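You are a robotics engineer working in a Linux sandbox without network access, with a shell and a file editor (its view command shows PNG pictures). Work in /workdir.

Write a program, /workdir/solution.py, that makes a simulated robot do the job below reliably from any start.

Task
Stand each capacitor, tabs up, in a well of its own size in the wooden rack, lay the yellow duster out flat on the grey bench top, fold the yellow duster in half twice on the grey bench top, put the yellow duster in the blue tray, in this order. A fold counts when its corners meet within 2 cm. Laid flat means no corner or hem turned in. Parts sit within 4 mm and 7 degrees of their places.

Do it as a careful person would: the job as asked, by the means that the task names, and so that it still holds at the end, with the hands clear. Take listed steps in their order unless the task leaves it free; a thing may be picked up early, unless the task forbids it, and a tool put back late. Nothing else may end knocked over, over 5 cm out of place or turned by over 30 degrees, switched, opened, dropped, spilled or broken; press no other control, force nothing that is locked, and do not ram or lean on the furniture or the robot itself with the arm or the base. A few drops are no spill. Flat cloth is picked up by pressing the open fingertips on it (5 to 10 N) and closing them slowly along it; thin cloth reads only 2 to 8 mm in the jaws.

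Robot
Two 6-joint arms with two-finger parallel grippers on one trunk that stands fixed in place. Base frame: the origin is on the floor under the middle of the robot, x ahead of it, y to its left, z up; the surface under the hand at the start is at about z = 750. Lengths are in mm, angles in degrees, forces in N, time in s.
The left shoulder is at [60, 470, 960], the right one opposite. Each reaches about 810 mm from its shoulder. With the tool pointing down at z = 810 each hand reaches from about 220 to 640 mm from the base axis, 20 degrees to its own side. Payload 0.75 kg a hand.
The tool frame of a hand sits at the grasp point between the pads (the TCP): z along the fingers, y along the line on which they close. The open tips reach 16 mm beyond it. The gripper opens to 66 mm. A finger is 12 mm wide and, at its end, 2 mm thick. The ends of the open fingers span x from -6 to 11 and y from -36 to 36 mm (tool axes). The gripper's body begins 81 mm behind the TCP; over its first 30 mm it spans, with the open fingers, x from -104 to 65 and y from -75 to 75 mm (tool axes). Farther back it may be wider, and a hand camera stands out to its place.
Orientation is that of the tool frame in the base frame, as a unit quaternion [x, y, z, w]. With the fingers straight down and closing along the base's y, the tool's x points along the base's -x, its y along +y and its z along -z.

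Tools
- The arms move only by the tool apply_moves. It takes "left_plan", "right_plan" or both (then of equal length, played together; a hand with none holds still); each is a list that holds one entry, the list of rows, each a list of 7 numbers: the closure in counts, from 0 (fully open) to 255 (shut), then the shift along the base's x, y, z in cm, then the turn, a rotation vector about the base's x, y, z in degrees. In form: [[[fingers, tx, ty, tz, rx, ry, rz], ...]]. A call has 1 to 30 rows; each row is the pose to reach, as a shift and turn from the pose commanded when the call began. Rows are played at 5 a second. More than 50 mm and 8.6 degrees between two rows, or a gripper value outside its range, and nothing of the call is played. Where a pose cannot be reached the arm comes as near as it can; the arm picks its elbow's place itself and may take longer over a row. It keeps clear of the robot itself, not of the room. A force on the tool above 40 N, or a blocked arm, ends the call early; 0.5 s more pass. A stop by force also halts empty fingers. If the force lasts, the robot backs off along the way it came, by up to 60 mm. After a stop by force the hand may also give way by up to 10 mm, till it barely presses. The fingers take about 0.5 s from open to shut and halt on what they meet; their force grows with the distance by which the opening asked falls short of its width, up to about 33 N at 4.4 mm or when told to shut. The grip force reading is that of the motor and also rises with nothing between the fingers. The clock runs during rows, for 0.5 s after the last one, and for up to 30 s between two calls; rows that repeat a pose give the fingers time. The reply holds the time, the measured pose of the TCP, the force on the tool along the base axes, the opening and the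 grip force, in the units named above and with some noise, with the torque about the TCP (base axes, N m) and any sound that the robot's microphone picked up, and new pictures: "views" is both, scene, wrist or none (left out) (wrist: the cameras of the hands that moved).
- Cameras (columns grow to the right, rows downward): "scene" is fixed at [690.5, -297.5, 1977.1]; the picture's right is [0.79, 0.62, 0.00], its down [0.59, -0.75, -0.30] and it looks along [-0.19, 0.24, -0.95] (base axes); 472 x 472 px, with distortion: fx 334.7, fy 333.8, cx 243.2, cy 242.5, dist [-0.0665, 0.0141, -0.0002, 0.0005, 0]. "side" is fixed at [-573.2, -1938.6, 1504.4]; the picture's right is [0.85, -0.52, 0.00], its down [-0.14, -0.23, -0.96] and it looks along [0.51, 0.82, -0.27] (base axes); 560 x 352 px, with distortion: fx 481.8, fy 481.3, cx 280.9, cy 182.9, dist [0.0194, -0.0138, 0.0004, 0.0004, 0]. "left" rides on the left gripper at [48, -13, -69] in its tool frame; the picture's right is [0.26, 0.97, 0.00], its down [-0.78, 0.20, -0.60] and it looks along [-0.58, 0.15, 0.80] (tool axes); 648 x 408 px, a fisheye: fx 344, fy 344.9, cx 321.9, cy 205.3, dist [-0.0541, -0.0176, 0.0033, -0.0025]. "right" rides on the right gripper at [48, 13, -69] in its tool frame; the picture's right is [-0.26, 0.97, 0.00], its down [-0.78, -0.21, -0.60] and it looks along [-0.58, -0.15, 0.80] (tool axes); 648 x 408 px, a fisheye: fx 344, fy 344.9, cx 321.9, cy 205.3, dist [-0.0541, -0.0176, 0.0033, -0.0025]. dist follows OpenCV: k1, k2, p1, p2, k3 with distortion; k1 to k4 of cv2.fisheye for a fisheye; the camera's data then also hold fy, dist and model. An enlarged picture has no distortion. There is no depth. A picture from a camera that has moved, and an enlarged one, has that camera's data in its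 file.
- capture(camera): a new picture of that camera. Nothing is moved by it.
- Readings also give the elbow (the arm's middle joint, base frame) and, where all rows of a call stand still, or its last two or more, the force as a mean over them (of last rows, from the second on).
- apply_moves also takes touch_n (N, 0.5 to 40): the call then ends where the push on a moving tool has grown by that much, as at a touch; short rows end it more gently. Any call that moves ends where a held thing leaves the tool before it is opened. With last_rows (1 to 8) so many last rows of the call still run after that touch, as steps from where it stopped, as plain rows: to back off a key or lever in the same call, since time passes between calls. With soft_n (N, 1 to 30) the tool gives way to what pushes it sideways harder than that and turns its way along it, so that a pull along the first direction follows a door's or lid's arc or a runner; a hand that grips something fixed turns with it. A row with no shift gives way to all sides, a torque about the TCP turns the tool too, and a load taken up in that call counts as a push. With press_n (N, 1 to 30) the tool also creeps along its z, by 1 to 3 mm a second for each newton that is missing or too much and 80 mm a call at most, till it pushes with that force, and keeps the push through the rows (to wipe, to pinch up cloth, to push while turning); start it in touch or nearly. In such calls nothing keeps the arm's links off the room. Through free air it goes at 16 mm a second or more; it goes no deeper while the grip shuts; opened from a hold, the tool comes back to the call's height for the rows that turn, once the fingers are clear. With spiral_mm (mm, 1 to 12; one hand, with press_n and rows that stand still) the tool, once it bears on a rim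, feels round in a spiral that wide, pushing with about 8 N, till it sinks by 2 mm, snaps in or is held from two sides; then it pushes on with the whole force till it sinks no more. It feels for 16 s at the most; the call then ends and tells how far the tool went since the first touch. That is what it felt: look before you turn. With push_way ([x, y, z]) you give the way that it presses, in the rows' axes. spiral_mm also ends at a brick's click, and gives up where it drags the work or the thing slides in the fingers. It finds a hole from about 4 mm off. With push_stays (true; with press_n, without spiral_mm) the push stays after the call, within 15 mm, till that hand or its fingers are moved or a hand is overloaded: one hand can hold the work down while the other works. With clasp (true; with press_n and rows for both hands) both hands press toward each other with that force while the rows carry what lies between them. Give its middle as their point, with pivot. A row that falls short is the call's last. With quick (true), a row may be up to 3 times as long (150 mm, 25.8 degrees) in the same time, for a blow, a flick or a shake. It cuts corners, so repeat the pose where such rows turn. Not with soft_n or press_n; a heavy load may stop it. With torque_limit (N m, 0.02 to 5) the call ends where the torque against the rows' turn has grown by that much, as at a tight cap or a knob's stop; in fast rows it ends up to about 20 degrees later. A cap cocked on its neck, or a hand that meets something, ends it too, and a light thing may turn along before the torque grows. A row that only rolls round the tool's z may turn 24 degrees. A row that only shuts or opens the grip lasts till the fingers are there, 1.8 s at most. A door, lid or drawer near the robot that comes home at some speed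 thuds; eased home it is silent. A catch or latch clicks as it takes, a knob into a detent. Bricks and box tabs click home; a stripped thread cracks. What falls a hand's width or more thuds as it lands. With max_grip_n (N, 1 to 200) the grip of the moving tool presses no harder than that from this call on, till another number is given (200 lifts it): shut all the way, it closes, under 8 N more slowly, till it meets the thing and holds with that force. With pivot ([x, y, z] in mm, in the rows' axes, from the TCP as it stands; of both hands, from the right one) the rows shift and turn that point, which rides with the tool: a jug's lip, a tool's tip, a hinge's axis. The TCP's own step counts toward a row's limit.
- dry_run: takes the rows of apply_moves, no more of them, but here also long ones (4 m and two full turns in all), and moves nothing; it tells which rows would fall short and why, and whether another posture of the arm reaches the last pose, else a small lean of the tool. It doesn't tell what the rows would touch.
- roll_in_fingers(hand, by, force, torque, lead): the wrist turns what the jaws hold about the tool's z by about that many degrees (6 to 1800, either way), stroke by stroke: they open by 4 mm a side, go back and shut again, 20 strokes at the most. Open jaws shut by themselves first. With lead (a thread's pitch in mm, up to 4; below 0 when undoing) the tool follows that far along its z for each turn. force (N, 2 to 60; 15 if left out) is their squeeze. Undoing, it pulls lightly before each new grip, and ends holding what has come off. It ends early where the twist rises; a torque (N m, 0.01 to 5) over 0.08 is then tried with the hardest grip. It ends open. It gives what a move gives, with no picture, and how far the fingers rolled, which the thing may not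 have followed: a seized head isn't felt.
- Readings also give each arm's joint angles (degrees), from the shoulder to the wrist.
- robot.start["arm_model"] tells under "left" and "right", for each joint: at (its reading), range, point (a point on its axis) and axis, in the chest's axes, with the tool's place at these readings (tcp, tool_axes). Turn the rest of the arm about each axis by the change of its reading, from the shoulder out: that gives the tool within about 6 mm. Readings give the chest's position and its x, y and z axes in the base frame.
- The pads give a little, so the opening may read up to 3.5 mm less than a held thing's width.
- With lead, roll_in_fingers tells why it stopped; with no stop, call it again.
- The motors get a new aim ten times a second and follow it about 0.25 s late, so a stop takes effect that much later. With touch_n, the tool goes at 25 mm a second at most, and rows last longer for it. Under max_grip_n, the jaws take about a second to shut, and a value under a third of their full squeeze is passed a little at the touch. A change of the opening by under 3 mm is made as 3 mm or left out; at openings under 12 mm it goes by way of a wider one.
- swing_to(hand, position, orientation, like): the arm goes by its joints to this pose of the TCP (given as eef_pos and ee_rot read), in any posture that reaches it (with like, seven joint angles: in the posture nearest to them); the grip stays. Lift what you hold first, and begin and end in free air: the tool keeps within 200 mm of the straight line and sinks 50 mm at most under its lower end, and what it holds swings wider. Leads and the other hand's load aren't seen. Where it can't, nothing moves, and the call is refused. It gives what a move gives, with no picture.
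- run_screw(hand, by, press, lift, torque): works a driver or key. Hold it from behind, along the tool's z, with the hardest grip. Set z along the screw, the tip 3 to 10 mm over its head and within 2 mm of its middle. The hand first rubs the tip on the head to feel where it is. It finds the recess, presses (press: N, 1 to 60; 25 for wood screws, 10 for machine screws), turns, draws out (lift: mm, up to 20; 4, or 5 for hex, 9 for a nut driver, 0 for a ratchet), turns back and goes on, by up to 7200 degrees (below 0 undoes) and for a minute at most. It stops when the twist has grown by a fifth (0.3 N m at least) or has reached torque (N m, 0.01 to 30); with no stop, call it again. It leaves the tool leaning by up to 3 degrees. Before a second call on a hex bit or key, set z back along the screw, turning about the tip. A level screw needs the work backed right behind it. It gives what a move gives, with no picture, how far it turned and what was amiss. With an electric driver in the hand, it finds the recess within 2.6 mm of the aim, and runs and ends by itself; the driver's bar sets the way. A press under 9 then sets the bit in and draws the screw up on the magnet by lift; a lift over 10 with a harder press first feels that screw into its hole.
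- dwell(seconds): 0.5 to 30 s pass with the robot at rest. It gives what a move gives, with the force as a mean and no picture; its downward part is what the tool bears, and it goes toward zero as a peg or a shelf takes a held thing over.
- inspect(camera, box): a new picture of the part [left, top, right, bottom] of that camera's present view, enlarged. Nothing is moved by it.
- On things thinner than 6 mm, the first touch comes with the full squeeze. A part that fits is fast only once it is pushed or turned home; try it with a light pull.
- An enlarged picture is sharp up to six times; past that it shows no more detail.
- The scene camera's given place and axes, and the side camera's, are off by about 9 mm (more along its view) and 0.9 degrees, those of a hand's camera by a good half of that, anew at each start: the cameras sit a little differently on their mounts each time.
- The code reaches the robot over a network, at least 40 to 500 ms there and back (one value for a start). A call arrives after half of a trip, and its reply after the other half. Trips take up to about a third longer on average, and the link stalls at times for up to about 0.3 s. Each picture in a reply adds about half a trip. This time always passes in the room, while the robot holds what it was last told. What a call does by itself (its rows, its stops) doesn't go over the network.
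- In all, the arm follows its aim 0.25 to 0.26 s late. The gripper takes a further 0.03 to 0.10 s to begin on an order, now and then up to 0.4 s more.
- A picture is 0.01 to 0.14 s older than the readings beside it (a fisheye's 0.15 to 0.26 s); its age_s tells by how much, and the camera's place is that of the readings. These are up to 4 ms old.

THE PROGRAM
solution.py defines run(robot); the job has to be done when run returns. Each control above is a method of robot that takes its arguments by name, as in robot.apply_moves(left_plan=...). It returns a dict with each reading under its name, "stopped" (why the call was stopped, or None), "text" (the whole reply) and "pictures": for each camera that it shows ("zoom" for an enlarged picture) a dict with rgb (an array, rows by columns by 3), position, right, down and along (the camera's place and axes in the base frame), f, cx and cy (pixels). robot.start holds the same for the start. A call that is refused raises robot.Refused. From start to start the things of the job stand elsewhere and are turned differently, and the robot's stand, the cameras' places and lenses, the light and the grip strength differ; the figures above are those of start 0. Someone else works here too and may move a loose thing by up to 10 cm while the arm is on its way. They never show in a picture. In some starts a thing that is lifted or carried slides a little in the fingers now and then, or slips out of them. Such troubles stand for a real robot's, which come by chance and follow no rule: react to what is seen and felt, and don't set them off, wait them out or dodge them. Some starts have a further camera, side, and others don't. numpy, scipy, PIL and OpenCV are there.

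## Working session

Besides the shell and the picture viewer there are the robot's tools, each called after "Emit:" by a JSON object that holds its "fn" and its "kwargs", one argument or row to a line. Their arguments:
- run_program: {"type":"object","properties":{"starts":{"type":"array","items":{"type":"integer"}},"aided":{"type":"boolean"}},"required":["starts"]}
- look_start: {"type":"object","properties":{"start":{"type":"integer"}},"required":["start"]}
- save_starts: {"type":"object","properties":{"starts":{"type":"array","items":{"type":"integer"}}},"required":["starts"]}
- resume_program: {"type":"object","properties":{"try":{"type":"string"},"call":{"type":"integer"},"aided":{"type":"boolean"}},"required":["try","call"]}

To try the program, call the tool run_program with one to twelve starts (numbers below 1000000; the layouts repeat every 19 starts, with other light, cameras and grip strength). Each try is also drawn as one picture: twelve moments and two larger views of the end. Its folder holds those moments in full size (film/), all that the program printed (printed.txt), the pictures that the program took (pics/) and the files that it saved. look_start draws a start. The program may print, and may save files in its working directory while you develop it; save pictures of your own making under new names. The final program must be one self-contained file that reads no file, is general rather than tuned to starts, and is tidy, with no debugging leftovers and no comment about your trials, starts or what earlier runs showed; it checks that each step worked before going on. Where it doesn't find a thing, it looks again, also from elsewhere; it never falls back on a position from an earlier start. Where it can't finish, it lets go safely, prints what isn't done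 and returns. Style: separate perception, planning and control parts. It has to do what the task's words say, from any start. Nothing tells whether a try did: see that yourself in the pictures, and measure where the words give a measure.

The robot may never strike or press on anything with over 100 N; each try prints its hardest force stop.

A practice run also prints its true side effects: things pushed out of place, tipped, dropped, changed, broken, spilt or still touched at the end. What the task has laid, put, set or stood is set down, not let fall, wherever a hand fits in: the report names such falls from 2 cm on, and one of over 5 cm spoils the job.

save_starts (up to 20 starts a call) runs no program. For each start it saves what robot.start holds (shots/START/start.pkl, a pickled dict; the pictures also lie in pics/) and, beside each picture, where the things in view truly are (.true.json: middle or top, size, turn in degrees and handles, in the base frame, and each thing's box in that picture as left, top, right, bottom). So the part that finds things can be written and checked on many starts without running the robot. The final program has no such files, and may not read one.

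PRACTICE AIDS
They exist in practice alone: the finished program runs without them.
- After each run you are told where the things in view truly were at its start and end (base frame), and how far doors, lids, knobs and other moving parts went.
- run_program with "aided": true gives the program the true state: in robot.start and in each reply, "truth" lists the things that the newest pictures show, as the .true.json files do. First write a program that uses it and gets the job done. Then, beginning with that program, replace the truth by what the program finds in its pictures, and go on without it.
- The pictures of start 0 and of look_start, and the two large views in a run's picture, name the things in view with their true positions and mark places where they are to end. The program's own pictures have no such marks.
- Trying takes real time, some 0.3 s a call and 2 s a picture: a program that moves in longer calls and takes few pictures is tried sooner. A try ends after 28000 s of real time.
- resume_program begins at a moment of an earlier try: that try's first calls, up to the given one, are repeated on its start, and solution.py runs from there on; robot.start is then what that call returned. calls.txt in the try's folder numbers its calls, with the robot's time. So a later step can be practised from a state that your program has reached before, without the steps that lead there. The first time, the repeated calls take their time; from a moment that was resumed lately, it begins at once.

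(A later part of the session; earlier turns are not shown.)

View /workdir/v/a.png

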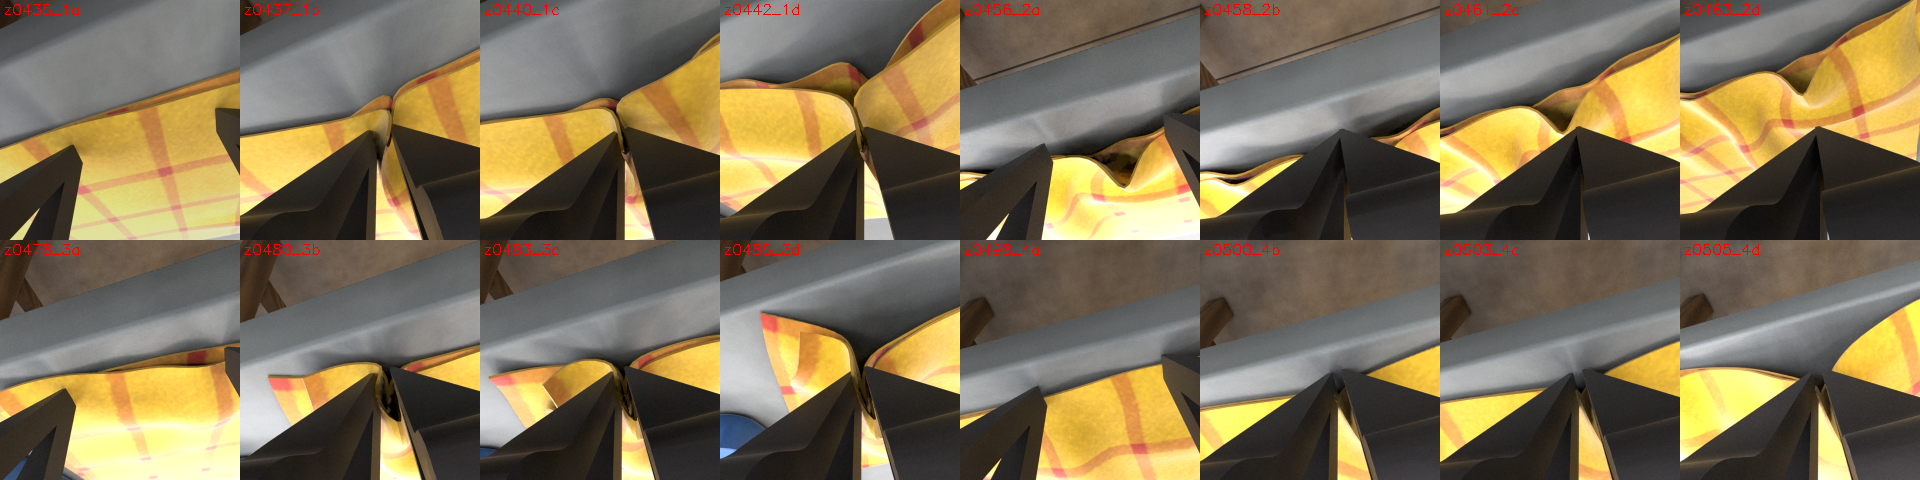

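```bash
cd /workdir && ls src && wc -l src/*.py && cat src/l_spreading.py
```

```text
a_head.py
b_geometry.py
c_perception.py
d_capacitors.py
e_duster.py
f_calibration.py
g_planning.py
gb_duster_plans.py
h_control.py
j_survey.py
k_racking.py
l_spreading.py
m_folding.py
    57 src/a_head.py
   301 src/b_geometry.py
   303 src/c_perception.py
   171 src/d_capacitors.py
   184 src/e_duster.py
    92 src/f_calibration.py
   255 src/g_planning.py
   301 src/gb_duster_plans.py
   283 src/h_control.py
   104 src/j_survey.py
   185 src/k_racking.py
   304 src/l_spreading.py
    48 src/m_folding.py
  2588 total


# ======================================================================================================
# The job: looking at the duster, and what the fingers do on it
# ======================================================================================================

def look_at_duster(rig, room, level=CLOTH_Z):
    """The duster's footprint from the scene camera; the hands' cameras fill in what their arms hide."""
    def masked(view, hidden):
        return view, hidden | view.covered_by(np.vstack([rack_points(room.rack, 2), at_height(rack_points(room.rack, 2), BENCH_Z)]))

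    view = rig.overview()
    whole = Footprint([masked(view, hidden_by_arms(rig, view))], Grid(at_level(room.bench, level), BENCH_SIZE + (60, 0), 3.0))
    if not whole.cloth.any():
        raise Trouble('the duster is not in sight')
    low, high = whole.points.min(0) - 45, whole.points.max(0) + 45
    grid = Grid(make_pose((low + high) / 2), high - low, 1.0)
    view = rig.overview(np.vstack(whole.outlines)[:, None] + circle(25, 8)[0])
    pictures = [masked(view, hidden_by_arms(rig, view))]
    footprint = Footprint(pictures, grid)
    if len(footprint.unseen_border()) > 20:
        footprint = Footprint(pictures + [masked(*hand_view(rig, arm)) for arm in rig.arms], grid)
    return footprint


def holds_cloth(arm):
    return arm.closure == closure_for(0) and arm.opening > 0.9


def check_holds(*arms):
    if not all(holds_cloth(arm) for arm in arms):
        raise Trouble('the duster is not in the fingers')


def carry_duster(rig, routes, speed=150.0):
    rig.move(routes, speed=speed, spin=40.0, free=False)
    check_holds(*routes)


def high_pose(arm, pose, height=TRAVEL_Z):
    """The pose above this one from which an empty hand passes over everything."""
    return within_reach(arm.model, at_height(carry(pose, TIP), max(height, carry(pose, TIP)[2])), pose[:3, :3])


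def go_empty(rig, goals):
    """Takes empty hands to these poses, over the things on the bench."""
    rig.move({arm: [high_pose(arm, arm.pose), *joint_route(arm, high_pose(arm, arm.pose), high_pose(arm, pose)), pose]
              for arm, pose in goals.items()}, speed=220.0, spin=55.0)


def stand_back(rig, *arms):
    go_empty(rig, {arm: resting_pose(arm.side) for arm in arms or rig.arms})


def hover(rig, touches):
    for touch in touches:
        touch.arm.closure = closure_for(touch.opening)
    go_empty(rig, {touch.arm: touch.hover() for touch in touches})


def aim(rig, touches, footprint, window=80):
    """Takes the hands over their places, and corrects these by what their own cameras show."""
    hover(rig, touches)
    for touch in touches:
        drift = footprint.drift(*hand_view(rig, touch.arm), touch.point, window)
        if drift is None:
            raise Trouble('the duster is not where it was')
        touch.point = touch.point + drift


def press_on(rig, touches, force):
    rig.move({touch.arm: [touch.pose(15), touch.pose(3)] for touch in touches}, speed=80, free=False)
    rig.press({touch.arm: [touch.pose()] * 3 for touch in touches}, force)


def slide_along(rig, touches, shares, force, openings=None):
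    return rig.press({touch.arm: [touch.pose(0, share) for share in shares] for touch in touches}, force, openings)


def pinch_up(rig, touches, force):
    """Presses the open fingertips on the duster, closes them along it, and lifts the pleats a little."""
    press_on(rig, touches, force)
    if any(touch.slide.any() for touch in touches):
        slide_along(rig, touches, np.linspace(0.2, 1, 5), force, np.linspace(touches[0].opening, 18, 5))
    for _ in range(3):
        if not slide_along(rig, touches, [1], force, [0.0])['stopped']:
            break
    for lighter in (2, -1):
        slide_along(rig, touches, [1] * 3, lighter)
    carry_duster(rig, {touch.arm: [touch.pose(12, 1)] for touch in touches}, speed=30)


def lift_off(rig, *arms):
    rig.move({arm: [within_reach(arm.model, arm.tip + 22 * (UP - arm.pose[:3, 2]), arm.pose[:3, :3])] for arm in arms},
             speed=100, free=False)


def open_pleats(rig, touches):
    """Sets the pleats down, and opens the pressed fingers to draw them flat."""
    press_on(rig, touches, 4)
    opening = touches[0].opening
    slide_along(rig, touches, np.r_[np.linspace(0, 1, 7)[1:], 1, 1], 4, np.r_[np.linspace(8, opening, 6)[1:], [opening] * 3])
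    rig.press({touch.arm: [touch.arm.pose] * 2 for touch in touches}, 0)
    lift_off(rig, *(touch.arm for touch in touches))


def drag(rig, touches):
    """Slides the duster along under the pressed fingertips."""
    hover(rig, touches)
    press_on(rig, touches, 2)
    rows = int(max(np.linalg.norm(touch.slide) for touch in touches) / 9) + 2
    slide_along(rig, touches, np.r_[np.linspace(0, 1, rows)[1:], 1, 1], 2)
    lift_off(rig, *(touch.arm for touch in touches))


def release(rig, *arms):
    rig.grip({arm: 30.0 for arm in arms})
    lift_off(rig, *arms)


# ======================================================================================================
# The job: laying the duster out flat
# ======================================================================================================

def hang_up(rig, room, arm):
    """Lifts the duster by one hand till it hangs free, while the other one makes ready below."""
    other, pose = rig.other(arm), hanging_pose(room, arm)
    other.closure = 0.0
    start = high_pose(arm, arm.pose, 900.0)
    carry_duster(rig, {arm: [start, *joint_route(arm, start, pose)]}, speed=180)
    go_empty(rig, {other: level_hand(other, arm.tip - 450 * UP, 230)})


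def find_lowest_corner(rig, holder):
    """The free hand looks at the hanging duster from the side; gives its lowest point."""
    def sight(near):
        view, hidden = hand_view(rig, arm)
        ray = lowest_ray(view, hidden, near)
        if ray is None:
            raise Trouble('the hanging duster is not in sight')
        return view.position, ray

    arm = rig.other(holder)
    tip = passing(*sight(holder.tip), holder.tip)
    for yaws in ((112, 80), (82, 114), (110, 78)):
        sights = []
        for yaw in yaws:
            rig.go(arm, level_hand(arm, tip - 15 * UP, 165, yaw), speed=200)
            sights.append(sight(tip))
        point, miss = crossing(*zip(*sights))
        step = np.linalg.norm(point - tip)
        if miss < 7 and step < 70:
            return point
        tip = tip + (point - tip) * min(1.0, 60 / step)
    return tip


def take_lowest_corner(rig, holder):
    """The free hand grips the corner that hangs lowest."""
    arm = rig.other(holder)
    for _ in range(3):
        point = find_lowest_corner(rig, holder) + 18 * UP
        rig.go(arm, level_hand(arm, point, 100), level_hand(arm, point), speed=90)
        rig.grip({arm: 0.0})
        if holds_cloth(arm):
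            return
        arm.closure = 0.0
        rig.go(arm, level_hand(arm, point, 100), level_hand(arm, holder.tip - 450 * UP, 230))
    raise Trouble('the fingers miss the lowest corner')


def hold_level(rig, room, holder, x, z, yaws):
    """Brings the two hands, one above the other, to the same height, with the duster just slack between them."""
    arms, middle = rig.arms, lane(room)[1] + 20
    span = 0.93 * np.linalg.norm(holder.tip - rig.other(holder).tip)
    half_way = {arm: np.r_[x - 40, middle + arm.sign * 0.35 * span, z + 70 + (0.33 if arm is holder else -0.33) * span,
                           -75 * arm.sign, 65] for arm in arms}
    stops = [[np.r_[arm.tip, (-70 if arm is holder else -95) * arm.sign, 85] for arm in arms], [half_way[arm] for arm in arms],
             [np.r_[x, middle + arm.sign * span / 2, z, yaw, 35] for arm, yaw in zip(arms, yaws)]]
    carry_duster(rig, pair_routes(room, arms, stops))
    return span


def hold_by_diagonal(rig, room, holder):
    """Passes the duster from hand to hand till they hold opposite corners; gives the upper hand, and how often it was passed."""
    for passes in range(5):
        hang_up(rig, room, holder)
        take_lowest_corner(rig, holder)
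        if np.linalg.norm(rig.left.tip - rig.right.tip) > 0.85 * np.hypot(*DUSTER_SIZE):
            return holder, passes
        hold_level(rig, room, holder, lane(room)[0] + 140, 1100.0, (-55, 55))
        rig.grip({holder: FULL_OPENING})
        rig.go(holder, shifted(holder.pose, (0, 120 * holder.sign, 30)))
        holder = rig.other(holder)
    raise Trouble('the duster does not hang out')


def lay_from_diagonal(rig, room, holder, keeper):
    """Lays the duster down as two triangles whose tips trail; gives the pinch for one of these, and the footprint."""
    near, middle = lane(room)
    yaws = [(10 if arm is keeper else -55) * arm.sign for arm in rig.arms]
    span = hold_level(rig, room, holder, near + 220, 1060.0, yaws)
    right = middle - (235 if keeper is rig.left else 205)
    path = ((220, 1060, 35), (310, 1010, 35), (290, 950, 30), (190, 880, 20), (90, 815, 10), (20, 775, 5))
    carry_duster(rig, pair_routes(room, rig.arms, [
        [(near + x, right + (arm is rig.left) * span, z, yaw, lean) for arm, yaw in zip(rig.arms, yaws)] for x, z, lean in path]))
    footprint = look_at_duster(rig, room)
    touch = apex_touch(room, rig.arms, footprint, keeper)
    if touch is None:
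        raise Trouble('no third corner of the duster lies open')
    return touch, footprint


def raise_edge(rig, room):
    """Lifts the duster by the short edge between the hands till it hangs free."""
    (near, middle), (left, right) = lane(room), rig.arms
    centre, yaw = (left.tip + right.tip) / 2, degrees_of(left.tip - right.tip) - 90
    start = [np.r_[arm.tip + 30 * UP, degrees_of(arm.pose[:3, 1]) - 90, 25] for arm in rig.arms]
    stops = [start, abreast(*centre[:2], 880, 35, 0.7 * yaw), abreast(near + 140, middle, 1060, 55, 0.1 * yaw),
             abreast(near + 12, middle, 1150, 70)]
    carry_duster(rig, pair_routes(room, rig.arms, stops))


def lay_away(rig, room):
    """Lays the hanging duster out away from the robot, after a stroke over the bench that unrolls its free corners."""
    near, middle = lane(room)

    def along(*path):
        return pair_routes(room, rig.arms, [abreast(near + x, middle, z, lean) for x, z, lean in path])

    carry_duster(rig, along((12, 1150, 70), (30, 1110, 70), (110, 1050, 70), (330, 1030, 70), (300, 1100, 72), (240, 1150, 72), (12, 1150, 70)), 200)
    touches = far_edge_touches(room, rig.arms)
    end = touches[0].point[0] - near
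    carry_duster(rig, along((12, 1150, 70), (22, 1118, 70), (52, 1080, 70), (end - 170, 945, 60), (end - 45, 810, 42), (end - 10, 775, 38)), 130)
    open_pleats(rig, touches)
    stand_back(rig)
    drag(rig, smoothing_touches(room, rig.arms, look_at_duster(rig, room)))


def take_by_short_edge(rig, room, footprint):
    """Gets from any heap to a pleat in each hand, at the two ends of a short edge.

    Only a pleat that was pinched on a flat corner lets that corner lie flat again, so it takes two such.
    """
    touch = first_touch(room, rig.arms, footprint)
    hover(rig, [touch])
    pinch_up(rig, [touch], 7)
    for lays in range(5):
        holder, passes = hold_by_diagonal(rig, room, touch.arm)
        keeper = holder if lays > 0 and passes == 0 else None
        touch, footprint = lay_from_diagonal(rig, room, holder, keeper)
        other = rig.other(touch.arm)
        release(rig, *([touch.arm] if other is keeper else rig.arms))
        if other is not keeper:
            stand_back(rig, other)
        aim(rig, [touch], footprint)
        pinch_up(rig, [touch], 7)
        if other is keeper:
            return
    raise Trouble('the duster does not open out')


def put_down(rig, room):
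    """Lets the duster down on the bench anyhow, if a hand holds it, and takes the hands back."""
    holder = max(filter(holds_cloth, rig.arms), key=lambda arm: arm.tip[2], default=None)
    others = [arm for arm in rig.arms if arm is not holder]
    rig.grip({arm: max(arm.opening, 45.0) for arm in others})
    for arm in others:
        stand_back(rig, arm)
    if holder is not None:
        (near, middle), sign = lane(room), holder.sign
        route = single_route(room, holder, [(near + 190, middle - 50 * sign, 1230, -50 * sign, 60), (near + 50, middle + 90 * sign, 775, -50 * sign, 10)])
        start = high_pose(holder, holder.pose, 900.0)
        rig.move({holder: [start, *joint_route(holder, start, route[0]), *route]}, free=False)
        release(rig, holder)
        stand_back(rig, holder)


def lies_flat(footprint):
    """Whether the duster lies open along the lane, with no corner or hem turned in."""
    points = footprint.rectangle(DUSTER_SIZE, 10)
    return points is not None and abs(unit(points[1] - points[0])[0]) > 0.96


def lay_out_flat(rig, room):
    """Lays the duster out flat on the bench; gives its footprint."""
    for attempt in range(7):
        try:
            stand_back(rig)
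            footprint = look_at_duster(rig, room)
            if lies_flat(footprint):
                return footprint
            touches = far_corner_touches(room, rig.arms, footprint) if attempt % 3 else None
            if touches is None:
                take_by_short_edge(rig, room, footprint)
            else:
                aim(rig, touches, footprint)
                pinch_up(rig, touches, 7)
            raise_edge(rig, room)
            lay_away(rig, room)
        except Trouble as trouble:
            print(f'Taking the duster up anew: {trouble}.')
            put_down(rig, room)
    raise Trouble('the duster does not lie flat')
```

```bash
cd /workdir && cat src/m_folding.py && cat src/gb_duster_plans.py
```

```text
# ======================================================================================================
# The job: folding the duster, and putting it away
# ======================================================================================================

AHEAD, RIGHT = np.array([1.0, 0.0, 0.0]), np.array([0.0, -1.0, 0.0])


FIRST_HANG = 268.0
FIRST_LAY = ((0, 955, 0), (2, 945, 30), (20, 918, 40), (58, 885, 40), (151, 800, 30), (183, 770, 22), (191, 765, 20))
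SECOND_LAY = ((125, 910, 0, 30, 1), (125, 907, 5, 42, 0.45), (125, 905, 10, 55, 0), (110, 875, 10, 58, 0), (70, 840, 5, 58, 0),
              (17, 800, 0, 55, 0), (-17, 774, 0, 50, 0), (-25, 768, 0, 48, 0))


def fold_away(rig, room, footprint):
    """Lifts the duster by the middles of its long edges, and lays the halves down together, away from the robot."""
    touches = first_fold_touches(room, rig.arms, footprint)
    aim(rig, touches, footprint)
    pinch_up(rig, touches, 7)
    x, y = (rig.left.tip[0] + rig.right.tip[0]) / 2, lane(room)[1]
    rise = [(x, 790), (x - 10, 860), (x - 60, 950), (FIRST_HANG, 955)]
    carry_duster(rig, crease_routes(room, touches, AHEAD, [(x, y, z, 0, 0, 1) for x, z in rise]), 110)
    carry_duster(rig, crease_routes(room, touches, AHEAD, [(FIRST_HANG + x, y, z, tilt, tilt, 1) for x, z, tilt in FIRST_LAY]), 110)
    release(rig, *rig.arms)


def fold_rightward(rig, room, footprint):
    """Lifts the halved duster by the middles of its crease and its open edge, and lays it down toward the tray."""
    touches = second_fold_touches(room, rig.arms, footprint)
    aim(rig, touches, footprint)
    pinch_up(rig, touches, 9)
    (x, y, _), middle = (rig.left.tip + rig.right.tip) / 2, lane(room)[1]
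    path = [(x, middle + aside, *rest) for aside, *rest in SECOND_LAY]
    carry_duster(rig, crease_routes(room, touches, RIGHT, [(x, y, 790, 0, 0, 1), (x, y + 5, 830, 0, 5, 1), (x, y + 30, 915, 0, 15, 1), *path[:3]]), 110)
    carry_duster(rig, crease_routes(room, touches, RIGHT, path[2:]), 100)
    release(rig, *rig.arms)


def draw_into_tray(rig, room):
    arm = rig.right
    footprint = look_at_duster(rig, room, CLOTH_Z + 7)
    touch = crease_touch(room, arm, footprint)
    aim(rig, [touch], footprint)
    pinch_up(rig, [touch], 9)
    carry_duster(rig, {arm: tray_route(room, arm)}, 110)
    rig.grip({arm: 20.0})
    lift_off(rig, arm)


# ======================================================================================================
# Planning: handling the duster
# ======================================================================================================

PLEAT_OPENING, PLEAT_TAIL, PLEAT_DEPTH = 44.0, 10.0, 13.0   # of a pinch at a corner: its width, and its distance from the edges
EDGE_SPAN = DUSTER_SIZE[1] - 2 * (PLEAT_TAIL + PLEAT_OPENING) + 6   # between two such pinches on a short edge


def tip_pose(point, axes):
    return make_pose(np.asarray(point, float) - axes @ TIP, axes)


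def degrees_of(vector):
    return float(np.degrees(bearing(vector)))


def hands_gap(first, second, opening=20.0):
    """How near two hands come to each other."""
    points = hand_points(opening)
    return cKDTree(carry(first, points)).query(carry(second, points))[0].min()


def within_reach(model, point, axes):
    """The pose with the fingertips at `point` that is tilted outward from these axes as little as the arm needs, or None."""
    outward = unit(at_height(point - model.chain.shoulder, 0.0))
    for tilt in np.radians(np.arange(0, 76, 3)):
        pose = tip_pose(point, turn(tilt * np.cross(outward, UP)) @ axes)
        if ease_of(model, pose) > 8:
            return pose
    return None


def carrying_pose(room, arm, point, yaw, lean, tilt=0.0):
    """A pose with the fingertips at `point` or, if something is in the way there, above it; `tilt` swings them to the left."""
    axes = turn(np.radians(tilt) * heading(np.radians(yaw))) @ tool_axes(yaw, lean)
    for rise in np.arange(0.0, 160.0, 4.0):
        pose = within_reach(arm.model, point + rise * UP, axes)
        if pose is not None and room.clearance(pose, 10.0) > 5:
            return pose
    raise Trouble(f'the {arm.side} hand does not get to {np.round(point)}')


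def finely(stops, spacing=45.0):
    """Rows of numbers that begin with a point, with more put in so that the points are `spacing` apart at most."""
    stops = np.array(stops, float)
    rows = [stops[:1]]
    for first, second in zip(stops, stops[1:]):
        rows.append(np.linspace(first, second, int(np.linalg.norm((second - first)[..., :3], axis=-1).max() / spacing) + 2)[1:])
    return np.concatenate(rows)


def single_route(room, arm, stops):
    """Poses through stops of x, y, z of the fingertips, yaw and lean."""
    return [carrying_pose(room, arm, stop[:3], *stop[3:]) for stop in finely(stops)]


def pair_routes(room, arms, stops):
    """Routes for two hands through stops that each hold x, y, z, yaw, lean and perhaps tilt for both; the hands lean apart as needed."""
    routes = {arm: [] for arm in arms}
    for stop in finely(stops):
        across = np.cross(UP, unit(at_height(stop[1, :3] - stop[0, :3], 0.0)))
        for spread in np.radians(np.arange(0, 41, 4)):
            poses = [carrying_pose(room, arm, each[:3], *each[3:]) for arm, each in zip(arms, stop)]
            poses = [within_reach(arm.model, carry(pose, TIP), turn(way * spread * across) @ pose[:3, :3])
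                     for arm, pose, way in zip(arms, poses, (-1, 1))]
            if all(pose is not None for pose in poses) and hands_gap(*poses) > 16:
                break
        else:
            raise Trouble('the hands would meet')
        for arm, pose in zip(arms, poses):
            routes[arm].append(pose)
    return routes


def abreast(x, y, z, lean, yaw=0.0):
    """A stop for the left and the right hand that hold a short edge across `yaw`."""
    left = EDGE_SPAN / 2 * heading(np.radians(yaw + 90))
    return [np.r_[(x, y, z) + way * left, yaw - 12 * way, lean] for way in (1, -1)]


def joint_route(arm, start, end, count=10):
    """Poses from one to the other, along which the joints turn evenly."""
    joints = [arm.model.joints_for(pose) for pose in (start, end)]
    if joints[0] is None or joints[1] is None:
        raise Trouble(f'the {arm.side} arm does not reach {np.round(end[:3, 3])}')
    return [arm.model.tool(each) for each in np.linspace(*joints, count + 1)[1:]]


@dataclass(eq=False)
class Touch:
    """How a hand comes down on the duster; its fingers close across `yaw`, and it slides by `slide` while it presses."""
    arm: object
    point: np.ndarray
    yaw: float
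    lean: float = 0.0
    opening: float = PLEAT_OPENING
    slide: np.ndarray = field(default_factory=lambda: np.zeros(3))

    def pose(self, height=0.0, share=0.0):
        axes = tool_axes(self.yaw, self.lean)
        lower_edge = TIP + (5 * np.clip(self.lean / 10, -1, 1), 0, 0)
        return make_pose(at_height(self.point + share * self.slide, CLOTH_Z + height) - axes @ lower_edge, axes)

    def hover(self):
        pose = self.pose(20) @ make_pose((0, 0, -40))
        return within_reach(self.arm.model, carry(pose, TIP), pose[:3, :3])

    def possible(self, room, ease):
        return (all(ease_of(self.arm.model, self.pose(15, share)) > ease for share in (0, 1))
                and all(room.clearance(self.pose(0, share), self.opening) > 3 for share in (0, 0.7))
                and self.hover() is not None and room.clearance(self.hover(), self.opening) > 3)


def fitted(room, touch, play=0.0, least=-40.0):
    """The possible touch that is most like this one in its lean and, within `play` degrees, in its yaw; or None."""
    ways = itertools.product(np.arange(-play, play + 1, 8.0), np.arange(-84.0, 85.0, 3.0), (9.0, 3.0))
    for yaw, lean, ease in sorted(ways, key=lambda way: abs(way[0]) + abs(way[1]) - 2 * way[2]):
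        changed = replace(touch, yaw=touch.yaw + yaw, lean=touch.lean + lean)
        if least <= changed.lean < 45 and changed.possible(room, ease):
            return changed
    return None


def corner_touch(arm, point, along, inward):
    """A pinch at the corner `point` that closes `along` one edge, with the hand facing out over that edge."""
    middle = point + along * (PLEAT_TAIL + PLEAT_OPENING / 2) + inward * PLEAT_DEPTH
    return Touch(arm, middle, degrees_of(-inward), 20.0)


def square_to(along, toward):
    """The level direction at right angles to `along` that points to the side of `toward`."""
    across = np.cross(UP, along)
    return across * np.sign(across @ toward)


def outward_touch(room, arms, corner, side):
    """A pinch at a corner that closes along one of its sides and faces out over it, by the hand of that end; or None."""
    along = corner.sides[side]
    inward = square_to(along, corner.inward)
    arm = arms[0] if np.cross(along, inward)[2] < 0 else arms[1]
    return fitted(room, corner_touch(arm, corner.point, along, inward), 24, least=-10.0)


def any_touch(room, arms, point, opening, yaws=()):
    """A pinch at a point by whichever hand gets there best, with one of these yaws if any are given; or None."""
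    touches = []
    for arm in arms:
        natural = degrees_of(point - arm.model.chain.shoulder)
        for yaw in yaws or natural + np.array([0, 40, -40, 90, -90]):
            touch = fitted(room, Touch(arm, point, yaw, 5.0, opening))
            if touch is not None:
                touches.append((abs(touch.lean) + 0.15 * abs(np.degrees(wrapped(np.radians(yaw - natural)))), touch))
    return min(touches, key=lambda each: each[0], default=(0, None))[1]


def lane(room):
    """The near end and the middle line of the strip between the tray and the rack on which the duster is handled."""
    right = carry(room.tray, box_corners(TRAY_SIZE))[:, 1].max()
    left = carry(room.rack, box_corners(RACK_SIZE))[:, 1].min()
    near = max(room.bench[0, 3] - BENCH_SIZE[0] / 2, STAND_FRONT + 58)
    return near, min(right + DUSTER_SIZE[1] / 2 + 12, (right + left) / 2)


def hanging_pose(room, arm):
    """Where a hand holds the duster high enough for the other one to take its lowest corner."""
    return tip_pose((395.0, lane(room)[1] + 25 * (arm.sign - 0.6), 1380.0), tool_axes(-70 * arm.sign, 85))


def level_hand(arm, point, distance=0.0, yaw=95.0):
    """A hand that points across the bench from its own side, at a point so far ahead of its TCP."""
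    return make_pose(point, tool_axes(-yaw * arm.sign, 88)) @ make_pose((0, 0, -distance))


def first_touch(room, arms, footprint):
    """How to take up a duster that lies anyhow: at a corner if one shows, else at an outlying part."""
    for corner in footprint.corners():
        along = corner.sides[np.argmax(np.abs(corner.sides[:, 1]))]
        wish = corner_touch(None, corner.point, along, square_to(along, corner.inward))
        touch = any_touch(room, arms, wish.point + 4 * corner.inward, 40.0, (wish.yaw, wish.yaw - 180))
        if corner.likeness > 0.25 and touch is not None:
            return touch
    points = footprint.points[::97]
    inner = points[footprint.value(footprint.depth(), points) > 14]
    reach = flat_distance(inner, footprint.points.mean(0)) - np.maximum(0.0, inner[:, 0] - 480)
    for point in inner[np.argsort(-reach)][::4]:
        touch = any_touch(room, arms, point, 54.0)
        if touch is not None:
            return touch
    raise Trouble('the duster is out of reach')


def apex_touch(room, arms, footprint, keeper):
    """With the duster laid out from its diagonal: a pinch at one of its two tips; or None.

    It is the tip that a short edge joins to the keeper's corner, or with no keeper the one that lies on top.
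    """
    tips = []
    for arm, corner, side in itertools.product(arms, footprint.corners(), (0, 1)):
        way, short, long = at_height(arm.tip - corner.point, 0.0), corner.sides[side], corner.sides[1 - side]
        if corner.likeness > 0.4 and 170 < np.linalg.norm(way) < 305 and unit(way) @ short > 0.93:
            touch = outward_touch(room, arms, corner, side)
            if touch is not None and touch.arm is not arm:
                tips.append((3 * (arm is keeper) + footprint.follows(corner.point + 55 * short + 150 * long, long), touch))
    return max(tips, key=lambda tip: tip[0], default=(0, None))[1]


def far_corner_touches(room, arms, footprint):
    """Pinches at the two corners of a short edge that lies across, on the far side of the duster; or None."""
    corners = [corner for corner in footprint.corners() if corner.true]
    for left, right in itertools.permutations(corners, 2):
        along = unit(right.point - left.point)
        inward = np.cross(along, UP)
        if (-45 < flat_distance(left.point, right.point) - DUSTER_SIZE[1] < 12 and inward[0] < -0.6
                and min(left.inward @ unit(inward + along), right.inward @ unit(inward - along)) > 0.9):
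            touches = [fitted(room, replace(corner_touch(arm, corner.point, way, inward), yaw=degrees_of(-inward) - 12 * arm.sign,
                                            lean=32.0, slide=way * PLEAT_OPENING / 2), 24)
                       for arm, corner, way in zip(arms, (left, right), (along, -along))]
            if all(touches) and hands_gap(*(touch.pose(0, 1) for touch in touches)) > 12:
                return touches
    return None


def pair_fitted(room, choices, play):
    """The first of several choices of two touches that both hands can make at once."""
    for choice in choices:
        touches = [fitted(room, touch, play) for touch in choice]
        if all(touches) and min(hands_gap(*(touch.pose(0, share) for touch in touches)) for share in (0, 1)) > 12:
            return touches
    raise Trouble('the hands do not get to their places on the duster')


def far_edge_touches(room, arms):
    """Where the pleats on a short edge are set down and opened, as far out as the duster's length needs."""
    near, middle = lane(room)
    return pair_fitted(room, ([Touch(arm, np.array([near + x, middle + arm.sign * (EDGE_SPAN / 2 - 3), CLOTH_Z]), -12.0 * arm.sign, 36.0,
                                     slide=np.array([4, arm.sign * 0.75 * PLEAT_OPENING, 0])) for arm in arms]
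                              for x in range(372, 280, -12)), 24)


def smoothing_touches(room, arms, footprint):
    """Strokes near the far corners of the open duster that draw it smooth, and wholly onto the bench."""
    near, middle = lane(room)
    points = footprint.points
    far, aside = np.percentile(points[:, 0], 99), np.median(points[:, 1])
    shift = np.array([np.clip(near + 12 - np.percentile(points[:, 0], 0.3), 14, 70), np.clip(middle - aside, -30, 30), 0])
    return pair_fitted(room, ([Touch(arm, np.array([far - back, aside + arm.sign * (DUSTER_SIZE[1] / 2 - inset), CLOTH_Z]),
                                     -24.0 * arm.sign, 28.0, 40.0, shift + (0, 12 * arm.sign, 0)) for arm in arms]
                              for back in (30, 50, 75, 100) for inset in (32, 52)), 24)


def first_fold_touches(room, arms, footprint):
    """Pinches at the middles of the long edges."""
    right, left = footprint.halving_points(footprint.frame()[0][:3, 0], (13, 13))
    yaw = degrees_of(left - right)
    return pair_fitted(room, ([Touch(arms[0], left, yaw - 180, 12.0, 50.0), Touch(arms[1], right, yaw, lean, 50.0)]
                              for lean in (12.0, 24.0)), 0)


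def second_fold_touches(room, arms, footprint):
    """Pinches through both layers, at the middle of the first crease and at that of the open edge."""
    far, near = footprint.halving_points(footprint.frame()[0][:3, 1], (17, 15))
    yaw = degrees_of(far - near)
    return pair_fitted(room, ([Touch(arms[0], far, yaw, 3.0, 60.0), Touch(arms[1], near, yaw, lean, 60.0)]
                              for lean in (22.0, 26.0, 30.0, 34.0)), 0)


def crease_routes(room, touches, travel, path):
    """Routes for the hands that hold a crease which is to be laid down in the direction `travel`.

    A stop of the path has x, y and z of the crease's middle, how far each hand's fingers are tilted back, and the share
    of their lean that the hands keep.
    """
    arms = [touch.arm for touch in touches]
    between = arms[0].tip - arms[1].tip
    along = square_to(travel, between)
    half, swing = (np.linalg.norm(between) / 2 + 2) * along, np.degrees(wrapped(bearing(along) - bearing(between)))
    backs = [-np.sign(heading(np.radians(touch.yaw + 90)) @ travel) for touch in touches]
    return pair_routes(room, arms, [[np.r_[stop[:3] + way * half, touch.yaw + swing, touch.lean * stop[5], back * tilt]
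                                     for touch, way, back, tilt in zip(touches, (1, -1), backs, stop[3:5])] for stop in np.array(path, float)])


def crease_touch(room, arm, footprint):
    """A grip round the middle of the folded duster's right edge."""
    pose, _ = footprint.frame()
    point = footprint.chord(pose[:3, 3], pose[:3, 1])[0] + 11 * pose[:3, 1]
    touch = fitted(room, Touch(arm, point, degrees_of(pose[:3, 0]), 5.0, 30.0))
    if touch is None:
        raise Trouble('the folded duster is out of reach')
    return touch


def tray_route(room, arm):
    """The way on which the folded duster is drawn by its right edge over the tray's rim, and let down inside."""
    turned = wrapped(yaw_of(room.tray), np.pi / 2)
    half = np.abs(carry(level_pose(0, 0, 0, yaw_of(room.tray) - turned), TRAY_SIZE / 2))[1]
    tray, yaw = level_pose(*room.tray[:2, 3], 0.0, turned), degrees_of(arm.pose[:3, 1]) - 90
    stops = [np.r_[carry(tray, stop), np.degrees(turned), 5] for stop in
             ((-10, half + 25, 815), (0, half - 25, 815), (0, 30, 790), (0, -75, 768))]
    return single_route(room, arm, [np.r_[arm.tip + (10, -20, 25), yaw, 5]] + stops)
```

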